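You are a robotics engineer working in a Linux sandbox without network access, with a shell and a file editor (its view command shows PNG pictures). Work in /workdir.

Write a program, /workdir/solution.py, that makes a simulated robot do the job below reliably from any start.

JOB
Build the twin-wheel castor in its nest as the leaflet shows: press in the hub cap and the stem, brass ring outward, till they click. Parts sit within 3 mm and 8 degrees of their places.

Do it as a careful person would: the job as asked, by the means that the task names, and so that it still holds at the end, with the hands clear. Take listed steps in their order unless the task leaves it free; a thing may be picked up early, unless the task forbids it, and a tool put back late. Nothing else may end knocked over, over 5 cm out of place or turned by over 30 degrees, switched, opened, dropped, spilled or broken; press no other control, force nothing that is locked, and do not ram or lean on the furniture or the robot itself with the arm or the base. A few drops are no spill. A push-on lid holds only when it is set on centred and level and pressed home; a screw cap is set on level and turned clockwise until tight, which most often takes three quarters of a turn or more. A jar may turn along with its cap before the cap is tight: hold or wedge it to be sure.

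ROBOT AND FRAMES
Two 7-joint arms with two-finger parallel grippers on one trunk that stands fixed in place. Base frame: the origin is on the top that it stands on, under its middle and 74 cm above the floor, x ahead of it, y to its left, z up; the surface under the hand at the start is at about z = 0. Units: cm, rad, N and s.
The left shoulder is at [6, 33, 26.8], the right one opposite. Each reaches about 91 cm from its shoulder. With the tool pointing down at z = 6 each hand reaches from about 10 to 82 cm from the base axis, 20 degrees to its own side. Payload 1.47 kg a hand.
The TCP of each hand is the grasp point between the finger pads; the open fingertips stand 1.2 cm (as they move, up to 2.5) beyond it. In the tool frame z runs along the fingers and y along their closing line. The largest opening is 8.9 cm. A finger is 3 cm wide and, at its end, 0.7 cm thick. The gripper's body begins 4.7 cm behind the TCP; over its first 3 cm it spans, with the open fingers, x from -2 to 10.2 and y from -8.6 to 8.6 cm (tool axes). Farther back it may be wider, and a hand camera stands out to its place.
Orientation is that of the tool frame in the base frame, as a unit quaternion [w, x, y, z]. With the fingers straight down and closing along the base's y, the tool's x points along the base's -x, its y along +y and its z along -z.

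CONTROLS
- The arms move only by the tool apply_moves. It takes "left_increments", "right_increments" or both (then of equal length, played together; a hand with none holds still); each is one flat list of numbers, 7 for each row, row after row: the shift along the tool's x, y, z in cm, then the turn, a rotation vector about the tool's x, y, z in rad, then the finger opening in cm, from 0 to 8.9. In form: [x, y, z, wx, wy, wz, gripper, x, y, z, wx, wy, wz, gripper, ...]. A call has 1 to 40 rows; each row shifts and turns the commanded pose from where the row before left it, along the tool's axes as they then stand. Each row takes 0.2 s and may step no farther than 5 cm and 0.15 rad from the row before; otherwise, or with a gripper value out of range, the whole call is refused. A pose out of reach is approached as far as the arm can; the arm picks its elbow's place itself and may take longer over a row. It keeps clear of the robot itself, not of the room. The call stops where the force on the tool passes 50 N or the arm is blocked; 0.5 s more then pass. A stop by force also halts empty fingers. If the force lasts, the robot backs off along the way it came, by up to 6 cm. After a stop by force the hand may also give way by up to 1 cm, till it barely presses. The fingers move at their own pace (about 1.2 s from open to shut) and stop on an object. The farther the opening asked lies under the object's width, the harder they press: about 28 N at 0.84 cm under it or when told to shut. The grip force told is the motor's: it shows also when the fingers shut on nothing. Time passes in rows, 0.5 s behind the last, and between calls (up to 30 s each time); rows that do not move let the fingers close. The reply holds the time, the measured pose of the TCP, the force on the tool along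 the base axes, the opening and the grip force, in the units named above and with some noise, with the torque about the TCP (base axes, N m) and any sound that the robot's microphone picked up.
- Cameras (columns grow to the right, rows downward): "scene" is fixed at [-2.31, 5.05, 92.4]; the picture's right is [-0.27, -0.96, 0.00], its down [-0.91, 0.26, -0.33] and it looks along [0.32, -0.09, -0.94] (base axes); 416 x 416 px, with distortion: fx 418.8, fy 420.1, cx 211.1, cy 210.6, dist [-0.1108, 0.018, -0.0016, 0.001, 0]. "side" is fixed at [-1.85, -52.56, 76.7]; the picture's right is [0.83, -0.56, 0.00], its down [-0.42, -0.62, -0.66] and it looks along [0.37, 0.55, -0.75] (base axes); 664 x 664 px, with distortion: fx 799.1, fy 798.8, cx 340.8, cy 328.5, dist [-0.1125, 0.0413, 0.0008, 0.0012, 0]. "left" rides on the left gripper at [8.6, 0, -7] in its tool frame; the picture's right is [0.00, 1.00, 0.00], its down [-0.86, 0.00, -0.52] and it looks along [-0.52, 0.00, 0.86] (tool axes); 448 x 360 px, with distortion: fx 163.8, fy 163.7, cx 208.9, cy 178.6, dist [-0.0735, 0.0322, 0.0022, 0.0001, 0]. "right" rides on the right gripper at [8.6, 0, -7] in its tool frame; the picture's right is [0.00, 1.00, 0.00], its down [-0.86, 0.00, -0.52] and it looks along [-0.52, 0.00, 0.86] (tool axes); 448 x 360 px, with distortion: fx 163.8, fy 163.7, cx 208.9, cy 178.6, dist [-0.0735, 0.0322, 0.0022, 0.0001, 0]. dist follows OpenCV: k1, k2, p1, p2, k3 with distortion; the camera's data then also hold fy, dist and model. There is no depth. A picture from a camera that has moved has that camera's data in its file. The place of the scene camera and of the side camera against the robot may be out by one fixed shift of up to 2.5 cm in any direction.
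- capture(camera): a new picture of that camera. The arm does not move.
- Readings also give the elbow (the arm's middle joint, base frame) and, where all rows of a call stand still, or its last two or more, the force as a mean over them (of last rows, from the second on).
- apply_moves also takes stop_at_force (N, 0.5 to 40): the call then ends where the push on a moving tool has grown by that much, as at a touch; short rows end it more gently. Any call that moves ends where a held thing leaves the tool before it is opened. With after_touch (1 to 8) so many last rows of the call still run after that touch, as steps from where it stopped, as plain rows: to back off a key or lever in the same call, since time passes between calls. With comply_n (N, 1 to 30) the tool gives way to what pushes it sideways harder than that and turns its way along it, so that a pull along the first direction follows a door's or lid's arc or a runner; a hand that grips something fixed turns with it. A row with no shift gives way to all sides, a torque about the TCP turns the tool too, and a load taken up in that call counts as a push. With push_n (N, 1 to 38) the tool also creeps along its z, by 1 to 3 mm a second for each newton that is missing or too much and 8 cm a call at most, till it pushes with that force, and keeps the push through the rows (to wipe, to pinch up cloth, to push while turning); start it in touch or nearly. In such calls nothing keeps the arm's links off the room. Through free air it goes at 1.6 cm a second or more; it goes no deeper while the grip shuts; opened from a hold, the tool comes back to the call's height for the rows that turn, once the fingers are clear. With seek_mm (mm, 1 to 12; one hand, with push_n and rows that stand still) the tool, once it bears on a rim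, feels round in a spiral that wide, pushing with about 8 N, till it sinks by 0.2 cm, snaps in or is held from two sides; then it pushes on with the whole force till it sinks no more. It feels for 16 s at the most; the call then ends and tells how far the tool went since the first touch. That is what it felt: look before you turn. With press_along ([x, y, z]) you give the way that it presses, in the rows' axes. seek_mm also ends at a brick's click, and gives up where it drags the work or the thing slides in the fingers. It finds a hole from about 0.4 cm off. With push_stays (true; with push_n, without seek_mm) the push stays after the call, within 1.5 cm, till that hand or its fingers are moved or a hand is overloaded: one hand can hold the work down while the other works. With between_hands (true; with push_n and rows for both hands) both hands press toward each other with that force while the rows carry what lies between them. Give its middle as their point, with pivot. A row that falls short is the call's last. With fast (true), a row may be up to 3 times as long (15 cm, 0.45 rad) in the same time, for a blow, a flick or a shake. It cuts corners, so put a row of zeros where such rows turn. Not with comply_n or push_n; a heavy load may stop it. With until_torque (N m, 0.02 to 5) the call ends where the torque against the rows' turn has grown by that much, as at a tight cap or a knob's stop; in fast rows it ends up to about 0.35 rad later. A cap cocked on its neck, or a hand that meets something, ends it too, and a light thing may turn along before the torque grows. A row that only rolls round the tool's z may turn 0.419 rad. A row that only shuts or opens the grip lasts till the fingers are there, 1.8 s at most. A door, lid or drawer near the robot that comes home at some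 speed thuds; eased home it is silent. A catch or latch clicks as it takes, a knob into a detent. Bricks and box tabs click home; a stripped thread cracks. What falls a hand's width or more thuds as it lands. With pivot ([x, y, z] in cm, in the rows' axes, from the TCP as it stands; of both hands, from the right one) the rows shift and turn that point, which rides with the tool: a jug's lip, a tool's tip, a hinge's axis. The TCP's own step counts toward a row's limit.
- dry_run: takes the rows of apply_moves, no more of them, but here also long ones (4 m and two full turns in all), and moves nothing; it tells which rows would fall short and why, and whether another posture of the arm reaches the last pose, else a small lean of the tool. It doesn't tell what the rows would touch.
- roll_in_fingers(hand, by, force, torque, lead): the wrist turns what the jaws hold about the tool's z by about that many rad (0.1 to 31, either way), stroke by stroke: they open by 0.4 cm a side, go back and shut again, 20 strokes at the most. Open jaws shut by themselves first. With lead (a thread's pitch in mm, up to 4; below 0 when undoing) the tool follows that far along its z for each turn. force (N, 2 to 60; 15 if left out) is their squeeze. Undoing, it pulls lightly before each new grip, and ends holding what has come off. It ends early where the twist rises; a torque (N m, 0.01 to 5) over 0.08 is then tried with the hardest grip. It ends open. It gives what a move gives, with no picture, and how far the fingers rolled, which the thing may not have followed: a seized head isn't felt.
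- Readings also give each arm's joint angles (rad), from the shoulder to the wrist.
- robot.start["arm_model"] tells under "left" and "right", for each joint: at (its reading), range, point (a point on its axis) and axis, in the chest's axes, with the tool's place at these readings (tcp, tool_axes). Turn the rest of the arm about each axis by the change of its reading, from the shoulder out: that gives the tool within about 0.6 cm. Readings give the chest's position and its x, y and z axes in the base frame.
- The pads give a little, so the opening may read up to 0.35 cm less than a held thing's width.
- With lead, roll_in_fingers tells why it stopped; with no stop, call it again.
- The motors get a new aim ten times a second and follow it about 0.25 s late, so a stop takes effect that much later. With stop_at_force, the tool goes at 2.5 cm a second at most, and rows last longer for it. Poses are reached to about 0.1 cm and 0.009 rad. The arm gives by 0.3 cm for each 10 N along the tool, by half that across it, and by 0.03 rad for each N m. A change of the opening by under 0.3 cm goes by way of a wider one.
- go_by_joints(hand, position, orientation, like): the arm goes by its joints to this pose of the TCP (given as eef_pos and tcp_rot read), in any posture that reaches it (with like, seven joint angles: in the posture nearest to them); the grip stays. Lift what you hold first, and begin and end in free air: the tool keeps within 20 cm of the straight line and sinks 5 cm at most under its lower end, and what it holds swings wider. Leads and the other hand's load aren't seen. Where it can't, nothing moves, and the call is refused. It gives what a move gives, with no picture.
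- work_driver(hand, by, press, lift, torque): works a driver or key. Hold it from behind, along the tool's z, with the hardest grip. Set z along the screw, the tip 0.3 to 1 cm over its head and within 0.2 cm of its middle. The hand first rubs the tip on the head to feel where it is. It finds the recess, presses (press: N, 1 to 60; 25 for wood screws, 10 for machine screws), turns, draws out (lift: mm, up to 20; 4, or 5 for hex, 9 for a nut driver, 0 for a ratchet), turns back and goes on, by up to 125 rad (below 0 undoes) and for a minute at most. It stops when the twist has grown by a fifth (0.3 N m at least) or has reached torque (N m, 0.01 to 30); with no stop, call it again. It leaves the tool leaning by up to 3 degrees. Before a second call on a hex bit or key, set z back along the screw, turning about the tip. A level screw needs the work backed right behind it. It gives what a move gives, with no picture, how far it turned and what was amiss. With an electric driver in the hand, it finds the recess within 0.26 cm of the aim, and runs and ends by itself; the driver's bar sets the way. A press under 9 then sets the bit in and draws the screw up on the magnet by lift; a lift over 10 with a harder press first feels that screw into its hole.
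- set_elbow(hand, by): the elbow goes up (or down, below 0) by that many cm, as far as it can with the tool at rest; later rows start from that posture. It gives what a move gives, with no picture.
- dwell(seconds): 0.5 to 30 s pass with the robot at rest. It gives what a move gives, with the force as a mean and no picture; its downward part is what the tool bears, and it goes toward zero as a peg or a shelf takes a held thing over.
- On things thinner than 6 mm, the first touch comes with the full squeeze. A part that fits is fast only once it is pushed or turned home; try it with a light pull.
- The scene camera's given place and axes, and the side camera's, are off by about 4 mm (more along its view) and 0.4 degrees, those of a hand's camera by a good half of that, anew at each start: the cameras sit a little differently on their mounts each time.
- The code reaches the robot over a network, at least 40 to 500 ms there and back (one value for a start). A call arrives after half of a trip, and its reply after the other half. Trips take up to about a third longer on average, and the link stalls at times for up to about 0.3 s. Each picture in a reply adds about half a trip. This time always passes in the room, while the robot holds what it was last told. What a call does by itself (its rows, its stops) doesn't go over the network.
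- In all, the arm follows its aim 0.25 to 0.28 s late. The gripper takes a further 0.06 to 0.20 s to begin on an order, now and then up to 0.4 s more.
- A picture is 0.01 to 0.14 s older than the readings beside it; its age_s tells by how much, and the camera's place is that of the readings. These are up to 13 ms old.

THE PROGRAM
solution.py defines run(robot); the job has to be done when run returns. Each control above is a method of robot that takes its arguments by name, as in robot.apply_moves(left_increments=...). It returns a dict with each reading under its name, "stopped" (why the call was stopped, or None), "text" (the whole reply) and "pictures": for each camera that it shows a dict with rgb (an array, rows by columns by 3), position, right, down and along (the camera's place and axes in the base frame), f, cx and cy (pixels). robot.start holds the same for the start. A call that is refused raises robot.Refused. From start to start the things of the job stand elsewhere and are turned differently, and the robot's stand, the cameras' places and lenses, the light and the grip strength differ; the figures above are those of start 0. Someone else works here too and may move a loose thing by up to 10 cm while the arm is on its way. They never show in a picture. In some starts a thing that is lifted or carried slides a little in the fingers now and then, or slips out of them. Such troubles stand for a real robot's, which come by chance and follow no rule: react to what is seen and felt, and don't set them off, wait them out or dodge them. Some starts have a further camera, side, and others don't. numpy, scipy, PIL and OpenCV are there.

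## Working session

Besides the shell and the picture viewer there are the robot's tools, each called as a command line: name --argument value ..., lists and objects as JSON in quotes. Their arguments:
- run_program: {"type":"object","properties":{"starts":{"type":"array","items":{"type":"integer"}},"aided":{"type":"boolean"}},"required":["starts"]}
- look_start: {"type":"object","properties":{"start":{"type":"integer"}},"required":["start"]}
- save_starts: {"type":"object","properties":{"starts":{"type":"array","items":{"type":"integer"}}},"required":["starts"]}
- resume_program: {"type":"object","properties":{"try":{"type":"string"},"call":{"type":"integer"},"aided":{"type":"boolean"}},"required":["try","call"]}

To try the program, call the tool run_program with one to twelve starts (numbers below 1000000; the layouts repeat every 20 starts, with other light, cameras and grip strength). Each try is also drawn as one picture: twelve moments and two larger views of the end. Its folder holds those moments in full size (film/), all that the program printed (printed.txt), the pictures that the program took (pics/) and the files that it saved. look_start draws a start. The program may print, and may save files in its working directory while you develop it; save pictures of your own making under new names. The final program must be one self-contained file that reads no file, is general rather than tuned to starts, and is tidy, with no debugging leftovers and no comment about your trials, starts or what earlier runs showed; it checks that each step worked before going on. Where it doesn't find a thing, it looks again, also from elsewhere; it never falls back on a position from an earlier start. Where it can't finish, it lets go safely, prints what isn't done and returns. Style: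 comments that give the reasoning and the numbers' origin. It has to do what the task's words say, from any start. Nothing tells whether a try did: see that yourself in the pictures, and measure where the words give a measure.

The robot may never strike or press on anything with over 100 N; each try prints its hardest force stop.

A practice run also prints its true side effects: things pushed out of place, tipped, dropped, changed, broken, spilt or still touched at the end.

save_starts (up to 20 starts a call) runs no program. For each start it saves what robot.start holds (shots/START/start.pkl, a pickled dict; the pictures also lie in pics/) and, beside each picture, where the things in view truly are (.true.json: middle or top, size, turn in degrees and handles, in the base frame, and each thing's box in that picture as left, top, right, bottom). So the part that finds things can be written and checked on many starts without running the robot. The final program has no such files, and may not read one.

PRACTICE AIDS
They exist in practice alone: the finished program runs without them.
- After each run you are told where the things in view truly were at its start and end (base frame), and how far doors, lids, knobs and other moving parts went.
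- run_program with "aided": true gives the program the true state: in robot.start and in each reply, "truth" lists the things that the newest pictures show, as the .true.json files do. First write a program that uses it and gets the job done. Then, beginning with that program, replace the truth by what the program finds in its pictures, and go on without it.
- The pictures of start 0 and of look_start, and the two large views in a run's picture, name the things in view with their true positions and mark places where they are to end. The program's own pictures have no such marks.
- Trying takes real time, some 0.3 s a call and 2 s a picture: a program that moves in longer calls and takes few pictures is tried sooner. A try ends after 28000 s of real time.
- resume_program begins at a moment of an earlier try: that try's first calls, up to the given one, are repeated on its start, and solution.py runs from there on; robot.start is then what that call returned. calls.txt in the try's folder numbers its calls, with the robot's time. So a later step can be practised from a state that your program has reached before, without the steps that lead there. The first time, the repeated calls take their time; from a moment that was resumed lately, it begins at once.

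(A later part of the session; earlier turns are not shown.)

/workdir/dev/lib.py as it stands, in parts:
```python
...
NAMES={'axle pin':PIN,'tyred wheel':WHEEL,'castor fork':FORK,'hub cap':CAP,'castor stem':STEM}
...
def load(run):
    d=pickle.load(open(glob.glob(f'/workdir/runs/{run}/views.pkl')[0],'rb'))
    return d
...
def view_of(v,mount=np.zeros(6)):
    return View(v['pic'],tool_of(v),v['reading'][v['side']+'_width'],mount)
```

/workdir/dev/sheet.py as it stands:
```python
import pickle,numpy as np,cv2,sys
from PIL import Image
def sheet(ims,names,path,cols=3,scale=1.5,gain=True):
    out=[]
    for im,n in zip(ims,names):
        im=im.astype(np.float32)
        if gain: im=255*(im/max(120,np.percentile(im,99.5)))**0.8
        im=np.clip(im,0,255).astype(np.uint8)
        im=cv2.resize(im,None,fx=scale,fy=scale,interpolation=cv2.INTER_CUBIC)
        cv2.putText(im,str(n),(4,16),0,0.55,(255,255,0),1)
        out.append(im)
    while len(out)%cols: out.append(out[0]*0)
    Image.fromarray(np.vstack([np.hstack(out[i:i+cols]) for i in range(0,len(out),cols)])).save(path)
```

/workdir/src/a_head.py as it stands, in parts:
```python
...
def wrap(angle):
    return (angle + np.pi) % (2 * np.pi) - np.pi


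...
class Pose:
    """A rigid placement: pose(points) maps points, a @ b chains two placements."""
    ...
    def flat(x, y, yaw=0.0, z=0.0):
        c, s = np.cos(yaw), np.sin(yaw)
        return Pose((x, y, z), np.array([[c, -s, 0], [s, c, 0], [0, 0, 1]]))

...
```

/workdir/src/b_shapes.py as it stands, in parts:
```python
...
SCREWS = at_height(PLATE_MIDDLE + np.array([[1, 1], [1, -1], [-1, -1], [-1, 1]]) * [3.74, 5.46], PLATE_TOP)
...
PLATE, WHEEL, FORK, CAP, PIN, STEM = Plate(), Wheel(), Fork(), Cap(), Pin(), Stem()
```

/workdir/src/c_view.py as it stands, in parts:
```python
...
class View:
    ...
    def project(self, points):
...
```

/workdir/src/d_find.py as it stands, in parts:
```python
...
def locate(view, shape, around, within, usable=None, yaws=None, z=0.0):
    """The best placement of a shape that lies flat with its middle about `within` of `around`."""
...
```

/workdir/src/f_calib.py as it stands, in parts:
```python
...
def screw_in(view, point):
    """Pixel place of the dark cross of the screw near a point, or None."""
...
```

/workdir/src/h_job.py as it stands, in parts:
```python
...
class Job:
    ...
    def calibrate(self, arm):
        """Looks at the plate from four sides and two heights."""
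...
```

run_program --starts '[1,4,5,9,10,17]' --aided true

```text
start 1: the program ran to its end; ended at 291 s after 138 calls; force stops 0; side effects: none; picture: runs/015_start1/film.png
truly, at the start (base frame, cm): axle pin middle [18.2, 15.8, 3.0], turned 61.0 degrees; tyred wheel middle [42.4, 27.2, 0.8], turned 153.0 degrees; tyred wheel middle [24.2, -8.8, 0.8], turned -25.0 degrees; castor fork middle [33.0, 38.6, 0.9], turned 87.0 degrees; hub cap middle [31.5, 20.7, 0.6], turned -150.0 degrees; castor stem middle [33.9, -6.4, 0.7], turned -12.0 degrees; leaflet middle [58.7, 13.0, 13.3], turned -92.0 degrees
truly, at the end (base frame, cm): axle pin middle [18.2, 15.8, 3.0], turned 61.0 degrees; tyred wheel middle [42.4, 27.2, 0.8], turned 153.0 degrees; tyred wheel middle [24.2, -8.8, 0.8], turned -25.0 degrees; castor fork middle [33.0, 38.6, 0.9], turned 87.0 degrees; hub cap middle [31.5, 20.7, 0.6], turned -150.0 degrees; castor stem middle [33.9, -6.4, 0.7], turned -12.0 degrees; leaflet middle [58.7, 13.0, 13.3], turned -92.0 degrees

start 4: the program ran to its end; ended at 341 s after 137 calls; force stops 0; side effects: none; picture: runs/015_start4/film.png
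truly, at the start (base frame, cm): axle pin middle [21.1, -4.3, 3.0], turned 140.0 degrees; tyred wheel middle [19.8, 11.4, 0.8], turned -20.0 degrees; tyred wheel middle [38.6, 11.8, 0.8], turned 124.0 degrees; castor fork middle [31.9, 27.9, 0.9], turned 109.0 degrees; hub cap middle [22.1, -24.2, 0.6], turned -29.0 degrees; castor stem middle [26.9, -17.0, 0.7], turned 22.0 degrees; leaflet middle [55.0, -1.4, 13.3], turned -85.0 degrees
truly, at the end (base frame, cm): axle pin middle [21.1, -4.3, 3.0], turned 140.0 degrees; tyred wheel middle [19.8, 11.4, 0.8], turned -20.0 degrees; tyred wheel middle [38.6, 11.8, 0.8], turned 124.0 degrees; castor fork middle [31.9, 27.9, 0.9], turned 109.0 degrees; hub cap middle [22.1, -24.2, 0.6], turned -29.0 degrees; castor stem middle [26.9, -17.0, 0.7], turned 22.0 degrees; leaflet middle [55.0, -1.4, 13.3], turned -85.0 degrees

start 5: the program ran to its end; ended at 286 s after 137 calls; force stops 0; side effects: none; picture: runs/015_start5/film.png
truly, at the start (base frame, cm): axle pin middle [41.7, 11.9, 3.0], turned -123.0 degrees; tyred wheel middle [20.4, 18.6, 0.8], turned -86.0 degrees; tyred wheel middle [32.6, -33.6, 0.8], turned -11.0 degrees; castor fork middle [34.5, 21.0, 0.9], turned 95.0 degrees; hub cap middle [42.4, -12.9, 0.6], turned 178.0 degrees; castor stem middle [23.3, -18.0, 0.7], turned -20.0 degrees; leaflet middle [55.6, 8.0, 13.3], turned -90.0 degrees
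truly, at the end (base frame, cm): axle pin middle [41.7, 11.9, 3.0], turned -123.0 degrees; tyred wheel middle [20.4, 18.6, 0.8], turned -86.0 degrees; tyred wheel middle [32.6, -33.6, 0.8], turned -11.0 degrees; castor fork middle [34.5, 21.0, 0.9], turned 95.0 degrees; hub cap middle [42.4, -12.9, 0.6], turned 178.0 degrees; castor stem middle [23.3, -18.0, 0.7], turned -20.0 degrees; leaflet middle [55.6, 8.0, 13.3], turned -90.0 degrees

start 9: the program ran to its end; ended at 246 s after 113 calls; force stops 0; side effects: none; picture: runs/015_start9/film.png
truly, at the start (base frame, cm): axle pin middle [23.7, 5.3, 3.0], turned -81.0 degrees; tyred wheel middle [19.0, 19.9, 0.8], turned 21.0 degrees; tyred wheel middle [25.2, -3.0, 0.8], turned -131.0 degrees; castor fork middle [28.5, 22.3, 0.9], turned 135.0 degrees; hub cap middle [35.4, -26.3, 0.6], turned 81.0 degrees; castor stem middle [25.8, -15.3, 0.7], turned -32.0 degrees; leaflet middle [53.6, -2.4, 13.3], turned -74.0 degrees
truly, at the end (base frame, cm): axle pin middle [23.7, 5.3, 3.0], turned -81.0 degrees; tyred wheel middle [19.0, 19.9, 0.8], turned 21.0 degrees; tyred wheel middle [17.9, -3.9, 0.8], turned -125.0 degrees; castor fork middle [28.5, 22.3, 0.9], turned 135.0 degrees; hub cap middle [35.4, -26.3, 0.6], turned 81.0 degrees; castor stem middle [25.8, -15.3, 0.7], turned -32.0 degrees; leaflet middle [53.6, -2.4, 13.3], turned -74.0 degrees

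start 10: the program ran to its end; ended at 263 s after 126 calls; force stops 0; side effects: none; picture: runs/015_start10/film.png
truly, at the start (base frame, cm): axle pin middle [40.7, 9.2, 3.0], turned 161.0 degrees; tyred wheel middle [42.8, -4.3, 0.8], turned -80.0 degrees; tyred wheel middle [15.8, -7.3, 0.8], turned -128.0 degrees; castor fork middle [29.5, 15.2, 0.9], turned 156.0 degrees; hub cap middle [41.7, -14.0, 0.6], turned 4.0 degrees; castor stem middle [32.8, -23.8, 0.7], turned -9.0 degrees; leaflet middle [59.7, -5.7, 13.3], turned -91.0 degrees
truly, at the end (base frame, cm): axle pin middle [40.7, 9.2, 3.0], turned 161.0 degrees; tyred wheel middle [42.8, -4.3, 0.8], turned -80.0 degrees; tyred wheel middle [15.8, -7.3, 0.8], turned -128.0 degrees; castor fork middle [29.5, 15.2, 0.9], turned 156.0 degrees; hub cap middle [41.7, -14.0, 0.6], turned 4.0 degrees; castor stem middle [32.8, -23.8, 0.7], turned -9.0 degrees; leaflet middle [59.7, -5.7, 13.3], turned -91.0 degrees

start 17: the program ran to its end; ended at 276 s after 138 calls; force stops 0; side effects: none; picture: runs/015_start17/film.png
truly, at the start (base frame, cm): axle pin middle [24.6, -6.6, 3.0], turned -124.0 degrees; tyred wheel middle [40.2, -20.7, 0.8], turned 163.0 degrees; tyred wheel middle [41.1, -6.5, 0.8], turned -112.0 degrees; castor fork middle [32.9, 10.0, 0.9], turned 136.0 degrees; hub cap middle [15.5, 0.1, 0.6], turned -43.0 degrees; castor stem middle [24.5, -16.5, 0.7], turned 3.0 degrees; leaflet middle [58.7, -9.3, 13.3], turned -95.0 degrees
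truly, at the end (base frame, cm): axle pin middle [24.6, -6.6, 3.0], turned -124.0 degrees; tyred wheel middle [40.2, -20.7, 0.8], turned 163.0 degrees; tyred wheel middle [41.1, -6.5, 0.8], turned -112.0 degrees; castor fork middle [32.9, 10.0, 0.9], turned 136.0 degrees; hub cap middle [15.5, 0.1, 0.6], turned -43.0 degrees; castor stem middle [24.5, -16.5, 0.7], turned 3.0 degrees; leaflet middle [58.7, -9.3, 13.3], turned -95.0 degrees
```

```bash
cd /workdir/dev; cat > t_bias.py <<'E'
from lib import *
from multiprocessing import Pool
LOW='low' in sys.argv
def one(run):
    d=load(run); out=[]; mounts={}
    for side in ('left','right'):
        vs=[view_of(v) for v in d['views'] if v['side']==side and (v['tag']=='calib' or (LOW and v['tag']=='low'))]
        n0=Pose.flat(*d['nests'][side][0][:2].round())
        mounts[side],nest,k=calibrate(vs,n0)
        out.append(('nest',np.r_[(nest.pos-n0.pos)[:2],nest.yaw,np.median(calibrate.errors),k]))
        # error of the screw under the fingers in the low views
        for v in d['views']:
            if v['side']==side and v['tag']=='low':
                w=view_of(v,mounts[side]); sc=min(n0(SCREWS),key=lambda s:np.linalg.norm(s-w.tool.pos)); px=screw_in(w,sc)
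                if px is not None:
                    r=least_squares(lambda e:w.project(sc+w.tool.rot[:,:2]@e)-px,[0,0]).x; out.append(('lowscrew',r))
    pend={}
    for v in d['views']:
        if v['tag'][:4] not in('hove','near'): continue
        name=v['tag'].split(' ',1)[1]; shape={s.name:s for s in NAMES.values()}[name]
        w=view_of(v,mounts[v['side']])
        T=[t for t in v['truth'] if NAMES.get(t['name']) is shape]
        if not T: continue
        t=min(T,key=lambda t:np.linalg.norm(t['centre'][:2]-w.tool.pos[:2]))
        if np.linalg.norm(t['centre'][:2]-w.tool.pos[:2])>3: continue
        g=locate(w,shape,np.array(t['centre']),0.8)
        key=(v['tag'],tuple(t['centre']))
        if key in pend:
            w0,g0=pend.pop(key)
            b=((g.pose.pos-g0.pose.pos)/2)@w.tool.rot
            m=((g.middle+g0.middle)/2-t['centre'])[:2]
            out.append((v['tag'],np.r_[b[:2],wrap(g.pose.yaw-g0.pose.yaw)/2,min(g.quality,g0.quality),m if shape is not FORK else [0,0]]))
        else: pend[key]=(w,g)
    return out
if __name__=='__main__':
    np.set_printoptions(suppress=True,linewidth=200)
    res=sum(Pool(2).map(one,[f'015_start{s}' for s in (1,4,5,9,10,17)]),[])
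    for k in sorted({r[0] for r in res}):
        q=np.array([r[1] for r in res if r[0]==k]); print(f'{k:16s}',len(q),'med',np.median(q,0).round(3),'sd',q.std(0).round(3))
E
OMP_NUM_THREADS=1 python3 t_bias.py; OMP_NUM_THREADS=1 python3 t_bias.py low; python3 - <<'E'
from lib import *
d=load('015_start9')
for v in d['views']:
    print(v['n'],v['side'][0],v['tag'][:9],v['reading']['time_s'],[t['centre'][0] for t in v['truth'] if 'wheel' in t['name'] and t['centre'][1]<5],end='; ')
E
```

```text
hover axle pin   6 med [-0.073 -0.003 -0.     0.825 -0.01   0.019] sd [0.01  0.007 0.    0.047 0.032 0.03 ]
hover fork       4 med [ 0.035 -0.022 -0.001  0.689  0.     0.   ] sd [0.002 0.013 0.003 0.034 0.    0.   ]
hover hub cap    6 med [ 0.021 -0.007 -0.     0.776 -0.005 -0.038] sd [0.033 0.013 0.    0.071 0.02  0.038]
hover stem       5 med [ 0.042  0.004  0.008  0.708 -0.012  0.047] sd [0.026 0.026 0.007 0.112 0.025 0.017]
hover wheel      11 med [ 0.039 -0.001  0.     0.695  0.01   0.024] sd [0.01  0.007 0.    0.057 0.029 0.03 ]
lowscrew         36 med [-0.043  0.002] sd [0.048 0.051]
near axle pin    6 med [-0.114 -0.007  0.     0.906 -0.014  0.023] sd [0.011 0.014 0.    0.091 0.031 0.029]
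near fork        4 med [-0.024  0.003 -0.001  0.656  0.     0.   ] sd [0.013 0.023 0.002 0.044 0.    0.   ]
near hub cap     6 med [-0.045 -0.    -0.     0.727 -0.02  -0.026] sd [0.016 0.024 0.    0.124 0.023 0.036]
near stem        5 med [-0.041  0.008  0.005  0.73   0.012  0.052] sd [0.042 0.039 0.017 0.081 0.032 0.02 ]
near wheel       11 med [-0.028  0.002  0.     0.709  0.012  0.013] sd [0.018 0.021 0.    0.068 0.035 0.03 ]
nest             12 med [-0.007 -0.011  0.     0.219 21.5  ] sd [0.009 0.006 0.002 0.023 1.118]
hover axle pin   6 med [-0.074  0.002 -0.     0.824 -0.011  0.02 ] sd [0.012 0.005 0.    0.051 0.032 0.03 ]
hover fork       4 med [ 0.034 -0.015 -0.002  0.695  0.     0.   ] sd [0.002 0.015 0.002 0.026 0.    0.   ]
hover hub cap    6 med [ 0.018 -0.002 -0.     0.753 -0.004 -0.038] sd [0.042 0.013 0.    0.073 0.025 0.049]
hover stem       5 med [ 0.024  0.001  0.004  0.708 -0.022  0.043] sd [0.032 0.011 0.019 0.104 0.026 0.024]
hover wheel      11 med [ 0.04   0.002 -0.     0.692  0.008  0.025] sd [0.012 0.011 0.    0.057 0.028 0.031]
lowscrew         36 med [-0.019 -0.001] sd [0.048 0.048]
near axle pin    6 med [-0.113 -0.004 -0.     0.905 -0.016  0.026] sd [0.018 0.012 0.    0.092 0.03  0.029]
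near fork        4 med [ 0.009  0.011 -0.     0.713  0.     0.   ] sd [0.013 0.017 0.001 0.038 0.    0.   ]
near hub cap     6 med [-0.007 -0.012 -0.     0.704 -0.019 -0.021] sd [0.03  0.02  0.    0.12  0.019 0.031]
near stem        5 med [ 0.014 -0.012  0.002  0.73   0.017  0.055] sd [0.045 0.045 0.023 0.08  0.04  0.033]
near wheel       11 med [-0.004 -0.     0.     0.737  0.011  0.013] sd [0.024 0.015 0.    0.074 0.035 0.03 ]
nest             12 med [ 0.007  0.008 -0.001  0.379 24.5  ] sd [0.009 0.009 0.003 0.069 2.564]
6 l survey 9.6 [25.2]; 8 r survey 11.2 [25.2]; 13 l calib 33.4 [25.2]; 16 l calib 36.8 [25.2]; 19 l calib 42.1 [25.2]; 22 l calib 48.0 [25.2]; 25 l calib 51.3 [25.2]; 28 l calib 56.7 [25.2]; 31 l low 68.7 [17.9]; 34 l low 77.3 [17.9]; 37 l hover axl 85.8 [17.9]; 40 l near axle 90.2 [17.9]; 43 l hover axl 98.2 [17.9]; 46 l near axle 102.5 [17.9]; 49 l hover whe 110.2 [17.9]; 52 l near whee 116.8 [17.9]; 55 l hover whe 125.0 [17.9]; 58 l near whee 131.4 [17.9]; 62 r calib 142.8 [17.9]; 65 r calib 146.1 [17.9]; 68 r calib 151.7 [17.9]; 71 r calib 157.5 [17.9]; 74 r calib 160.9 [17.9]; 77 r calib 166.3 [17.9]; 80 r low 178.1 [17.9]; 83 r low 184.1 [17.9]; 86 r low 190.0 [17.9]; 89 r low 195.8 [17.9]; 92 r hover hub 200.5 [17.9]; 95 r near hub  206.1 [17.9]; 98 r hover hub 214.3 [17.9]; 101 r near hub  219.8 [17.9]; 104 r hover whe 226.1 [17.9]; 107 r near whee 231.8 [17.9]; 110 r hover whe 240.0 [17.9]; 113 r near whee 245.7 [17.9]; 
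```

```bash
cd /workdir; ls; wc -l src/*.py dev/*; cat src/a_head.py src/b_shapes.py
```

```text
dev
ov.py
ov2.py
pics
runs
shots
solution.py
src
start0
v
  132 src/a_head.py
  166 src/b_shapes.py
  171 src/c_view.py
  171 src/d_find.py
  123 src/e_arm.py
   53 src/f_calib.py
   47 src/g_scene.py
  284 src/h_job.py
   59 dev/ba0.py
   39 dev/ba1.py
   37 dev/base0.py
    1 dev/corr0r.npy
   23 dev/exp1.py
   49 dev/exp2.py
   50 dev/exp3.py
   11 dev/exp4.py
   31 dev/geo.py
   37 dev/lib.py
    9 dev/main.py
    3 dev/mk.sh
    2 dev/notes.sh
   35 dev/rec.py
   13 dev/sheet.py
   15 dev/show.py
   39 dev/t_bias.py
   16 dev/t_cue.py
   15 dev/t_f.py
   14 dev/t_hand.py
   31 dev/t_survey.py
   23 dev/t_tr.py
   29 dev/x1.py
   73 dev/x2.py
   36 dev/x3.py
   20 dev/x4.py
   34 dev/x5.py
 1891 total
"""Builds the twin-wheel castor in its nest, in the leaflet's order:
axle pin, wheel, fork, wheel, hub cap, stem.

Units are cm, rad and N.  Everything is found with the two hand cameras.  The
nest's plate serves as the pattern on which each camera's mount is calibrated;
the parts are located by fitting their known outlines to the edges in a picture,
on the table and again in the fingers just before they go in.
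"""
from collections import namedtuple

import cv2
import numpy as np
from scipy import ndimage
from scipy.optimize import least_squares
from scipy.spatial.transform import Rotation


# ------------------------------------------------------------------ geometry

def turn(vector):
    return Rotation.from_rotvec(vector).as_matrix()


def turn_of(matrix):
    return Rotation.from_matrix(matrix).as_rotvec()


def wrap(angle):
    return (angle + np.pi) % (2 * np.pi) - np.pi


def unit(vectors):
    return vectors / np.maximum(np.linalg.norm(vectors, axis=-1, keepdims=True), 1e-9)


class Pose:
    """A rigid placement: pose(points) maps points, a @ b chains two placements."""

    def __init__(self, pos=(0, 0, 0), rot=None):
        self.pos = np.array(pos, float)
        self.rot = np.eye(3) if rot is None else rot

    @staticmethod
    def flat(x, y, yaw=0.0, z=0.0):
        c, s = np.cos(yaw), np.sin(yaw)
        return Pose((x, y, z), np.array([[c, -s, 0], [s, c, 0], [0, 0, 1]]))

    @staticmethod
    def nudge(six):
        return Pose(six[:3], turn(six[3:]))

    def __call__(self, points):
        return np.asarray(points, float) @ self.rot.T + self.pos

    def __matmul__(self, other):
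        return Pose(self(other.pos), self.rot @ other.rot)

    def moved(self, shift):
        return Pose(self.pos + shift, self.rot)

    @property
    def inv(self):
        return Pose(-self.rot.T @ self.pos, self.rot.T)

    @property
    def yaw(self):
        """Heading of the y axis, which stays level when a tool or a held part is pitched."""
        return np.arctan2(-self.rot[0, 1], self.rot[1, 1])

    @property
    def lean(self):
        """Of a tool pose: how far it is pitched from pointing down, positive with the camera raised."""
        return np.arctan2(self.rot[2, 0], -self.rot[2, 2])


UP = np.array([0.0, 0.0, 1.0])
POINTING_DOWN = Pose(rot=np.diag([-1.0, 1.0, -1.0]))


def tool_pose(x, y, z, yaw, lean=0.0):
    """Fingers down; at yaw 0 they close along y and the camera is on the robot's side."""
    return Pose.flat(x, y, yaw, z) @ POINTING_DOWN @ Pose(rot=turn([0, lean, 0]))


def rounded_outline(corners, radii, spacing):
    """Points and outward normals round a counter-clockwise polygon with rounded corners."""
    corners = np.array(corners, float)
    line = []
    for i, (corner, radius) in enumerate(zip(corners, radii)):
        back, ahead = unit(corners[i - 1] - corner), unit(corners[(i + 1) % len(corners)] - corner)
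        half = np.arccos(back @ ahead) / 2
        centre = corner + unit(back + ahead) * radius / np.sin(half)
        first, last = (corner + side * radius / np.tan(half) - centre for side in (back, ahead))
        line += [centre + radius * unit(first + t * (last - first)) for t in np.linspace(0, 1, 9)]
    line = np.array(line + line[:1])
    run = np.r_[0, np.cumsum(np.linalg.norm(np.diff(line, axis=0), axis=1))]

    def at(distance):
        return np.stack([np.interp(distance % run[-1], run, line[:, k]) for k in (0, 1)], 1)

    marks = np.linspace(0, run[-1], int(run[-1] / spacing), endpoint=False)
    along = unit(at(marks + 0.02) - at(marks - 0.02))
    return at(marks), np.stack([along[:, 1], -along[:, 0]], 1)


def circle(radius, count):
    angles = np.linspace(0, 2 * np.pi, count, endpoint=False)
    normals = np.stack([np.cos(angles), np.sin(angles)], 1)
    return radius * normals, normals


def at_height(points, z):
    return np.c_[points, np.broadcast_to(z, len(points))]


def patch(x0, x1, y0, y1, z, spacing=0.3):
    """A level rectangle as a grid of points."""
    x, y = np.meshgrid(np.linspace(x0, x1, int((x1 - x0) / spacing) + 2),
                       np.linspace(y0, y1, int((y1 - y0) / spacing) + 2))
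    return at_height(np.c_[x.ravel(), y.ravel()], z)


def filled(outline, z):
    """An outline that is star-shaped about its mean, as points all over its top."""
    middle = outline.mean(0)
    return at_height(np.vstack([middle + k * (outline - middle) for k in (1, 0.7, 0.35)]), z)



def column(x, y, radius, top):
    """An upright cylinder as rings of points."""
    return np.vstack([at_height(circle(radius, 40)[0] + [x, y], z) for z in (0.0, top)])

# -------------------------------------------------------------------- shapes
# Sizes were measured in calibrated close-ups.  Each shape has its own frame,
# which in the finished castor is turned like the nest's.  The nest's frame has
# its origin on the table under the pocket, the post on +y, the cradle on -y.

PLATE_TOP = 1.2
PLATE_MIDDLE = np.array([0.4, -0.4])
PLATE_HALF = np.array([4.8, 6.6])
SCREWS = at_height(PLATE_MIDDLE + np.array([[1, 1], [1, -1], [-1, -1], [-1, 1]]) * [3.74, 5.46], PLATE_TOP)
POST = (-1.2, 1.2, 2.7, 3.95, PLATE_TOP + 4.0)          # x from, x to, y from, y to, top
CRADLE = (-0.15, 3.75, -4.3, -3.3, PLATE_TOP + 2.4)

PIN_LENGTH, PIN_HEAD, PIN_RADIUS = 5.9, 0.4, 0.4
WHEEL_HEIGHT, FORK_HEIGHT, CAP_HEIGHT = 1.5, 1.8, 1.1
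STEM_HALF, STEM_RADIUS, STEM_AXIS = 2.25, 0.55, 0.7      # it lies on a flat of its collar
COLLAR_HALF, RING_AT, RING_HALF = 0.3, -1.53, 0.15
SOCKET_X, SOCKET_Y = 1.8, -4.4                           # the socket's mouth in the fork's frame

LEAFLET_WIDTH, LEAFLET_HEIGHT, LEAFLET_RUN, LEAFLET_DEPTH = 42.0, 26.5, 14.0, 19.3

# What rises from the inside of an edge to its outside, as weights on red, green and blue.
LIGHTER = np.array([0.25, 0.5, 0.25])
GREENER = np.array([-1.5, 3.0, -1.5])
LESS_BLUE = np.array([0.7, 0.3, -1.0])
LESS_BRASS = np.array([-1.2, -0.3, 1.5])


# Where the fingers take a part: the place between them, the height of their tips, the
# part's width there and the tool's heading (or its opposite; None for a round part).
Grip = namedtuple("Grip", "at tips width heading")


class Edges:
    """Points on a shape's visible edges, with their tangents and outward directions."""

    def __init__(self, points, tangents, outward, colour, rim):
        self.points, self.tangents, self.outward = points, tangents, outward
        self.colour = np.broadcast_to(colour, points.shape)
        self.rim = np.broadcast_to(rim, len(points))     # part of the outer silhouette?

    def __add__(self, other):
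        return Edges(*(np.concatenate([mine, getattr(other, name)]) for name, mine in vars(self).items()))

    def only(self, chosen):
        return Edges(*(values[chosen] for values in vars(self).values()))


def level_edge(outline, z, colour, rim=False):
    points, normals = outline
    return Edges(at_height(points, z), at_height(normals[:, ::-1] * [-1, 1], 0.0),
                 at_height(normals, 0.0), colour, rim)


def silhouette(outline, profile, eye, colour):
    """Silhouette of an upright prism whose wall follows (inset, height) pairs, seen from eye."""
    points, normals = outline
    inset, height = np.array(profile).T
    out = np.sum((points - eye[:2]) * normals, 1)[:, None] - inset
    level = np.argmax(out / np.maximum(eye[2] - height, 0.1), axis=1)
    return level_edge((points - inset[level, None] * normals, normals), height[level], colour, True)


def filleted(height, foot, top):
    """The wall profile of a prism whose lower and upper edges are rounded by these radii."""
    angles = np.linspace(0, np.pi / 2, 5)
    return ([(foot * (1 - np.sin(a)), foot * (1 - np.cos(a))) for a in angles]
            + [(top * (1 - np.cos(a)), height - top * (1 - np.sin(a))) for a in angles])


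class Plate:
    name, cue, yaws = "nest", "grey", np.radians(np.arange(-30, 31, 3))
    outline = rounded_outline(PLATE_MIDDLE + np.array([[1, -1], [1, 1], [-1, 1], [-1, -1]]) * PLATE_HALF,
                              [0.6] * 4, 0.6)
    middle, radius = np.r_[PLATE_MIDDLE, 0.6], 8.0
    top = np.vstack([patch(*(PLATE_MIDDLE[0] + PLATE_HALF[0] * np.array([-1, 1])),
                           *(PLATE_MIDDLE[1] + PLATE_HALF[1] * np.array([-1, 1])), PLATE_TOP),
                     patch(*POST), patch(*CRADLE)])

    def edges(self, eye):
        return silhouette(self.outline, filleted(PLATE_TOP, 0.0, 0.08), eye, GREENER)


class Wheel:
    name, cue, yaws = "wheel", "dark", [0.0]
    outline = circle(2.5, 48)
    middle, radius, top = np.array([0, 0, 0.75]), 2.5, filled(outline[0], WHEEL_HEIGHT)
    grips = [Grip((0, 0), 0.3, 5.0, None)]

    def edges(self, eye):
        # The black hub inside the grey tyre gives the sharpest circle.
        return (silhouette(self.outline, filleted(WHEEL_HEIGHT, 0.25, 0.25), eye, GREENER)
                + level_edge(circle(2.05, 64), WHEEL_HEIGHT, LIGHTER))


class Fork:
    name, cue, yaws = "fork", "dark", np.radians(np.arange(0, 360, 8))
    outline = rounded_outline([(2.9, -4.4), (2.9, 0.35), (1.0, 1.85), (-1.9, 1.85), (-1.9, -1.0),
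                               (0.75, -2.8), (0.75, -4.4)], [0.1, 0.7, 0.7, 0.7, 0.7, 0.05, 0.1], 0.3)
    middle, radius, top = np.array([0.7, -0.9, 0.9]), 3.0, filled(outline[0], FORK_HEIGHT)
    grips = [Grip((0.5, -0.3), 0.3, 4.8, np.pi / 2)]     # across its two parallel sides

    def edges(self, eye):
        return (silhouette(self.outline, filleted(FORK_HEIGHT, 0.08, 0.08), eye, LIGHTER)
                + level_edge(circle(0.43, 20), FORK_HEIGHT, LIGHTER))


class Cap:
    name, cue, yaws = "hub cap", "blue", [0.0]
    outline = circle(1.2, 40)
    middle, radius, top = np.array([0, 0, 0.55]), 1.2, filled(outline[0], CAP_HEIGHT)
    grips = [Grip((0, 0), 0.25, 2.4, None)]

    def edges(self, eye):
        return silhouette(self.outline, filleted(CAP_HEIGHT, 0.05, 0.25), eye, LESS_BLUE)


class Pin:
    name, cue, yaws = "axle pin", "blue", [0.0]
    outline = circle(1.2, 40)
    middle, radius = np.array([0, 0, 0.2]), 1.2
    top = np.vstack([filled(outline[0], PIN_HEAD), filled(circle(PIN_RADIUS, 12)[0], PIN_LENGTH)])
    grips = [Grip((0, 0), 3.4, 0.8, None)]               # the upper 2.5 cm of the shank

    def edges(self, eye):
        rim = silhouette(self.outline, filleted(PIN_HEAD, 0.08, 0.08), eye, LESS_BLUE)
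        # Leave out the stretch of the head that the shank hides.
        sight = eye - rim.points
        t = np.clip(-np.sum(rim.points[:, :2] * sight[:, :2], 1) / np.sum(sight[:, :2] ** 2, 1),
                    0, PIN_LENGTH / abs(eye[2]))
        return rim.only(np.linalg.norm(rim.points[:, :2] + t[:, None] * sight[:, :2], axis=1) > PIN_RADIUS + 0.15)


class Stem:
    """Lies along y, the plain end on +y and the brass ring on -y; the origin is under the collar."""
    name, cue, yaws = "stem", "grey", np.radians(np.arange(0, 360, 8))
    middle, radius = np.array([0, 0, STEM_AXIS]), 1.6
    top = np.vstack([patch(-STEM_RADIUS, STEM_RADIUS, -STEM_HALF, STEM_HALF, STEM_AXIS + STEM_RADIUS),
                     patch(-0.8, 0.8, -COLLAR_HALF, COLLAR_HALF, 2 * STEM_AXIS)])
    grips = [Grip((0, -1.9), 0.2, 1.1, np.pi / 2)]       # the ring end, the pads' edges just behind the collar

    def edges(self, eye):
        axis = np.array([0.0, 1.0, 0.0])
        facing = unit((eye - self.middle) * [1, 0, 1])
        side = np.cross(axis, facing)

        def arc(y, radius, angles, outward, colour, rim):
            radial = np.outer(np.cos(angles), facing) + np.outer(np.sin(angles), side)
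            return Edges(self.middle + y * axis + radius * radial, np.cross(axis, radial),
                         np.tile(outward * axis, (len(angles), 1)), colour, rim)

        stations = np.r_[np.linspace(-1.9, -0.6, 7), np.linspace(0.6, 1.8, 7)]
        edges = arc(RING_AT + RING_HALF, STEM_RADIUS, np.linspace(-1, 1, 7), 1, LESS_BRASS, False)
        edges += arc(RING_AT - RING_HALF, STEM_RADIUS, np.linspace(-1, 1, 7), -1, LESS_BRASS, False)
        for sign in (1, -1):
            edges += Edges(self.middle + np.outer(stations, axis) + sign * STEM_RADIUS * side,
                           np.tile(axis, (len(stations), 1)), np.tile(sign * side, (len(stations), 1)),
                           GREENER, True)
            # The silhouette of an end is its upper rim, or its lower one where the end face shows.
            lower = np.pi if sign * eye[1] > STEM_HALF else 0.0
            edges += arc(sign * STEM_HALF, 0.38, lower + np.linspace(-0.8, 0.8, 5), sign, GREENER, True)
        return edges


PLATE, WHEEL, FORK, CAP, PIN, STEM = Plate(), Wheel(), Fork(), Cap(), Pin(), Stem()
```

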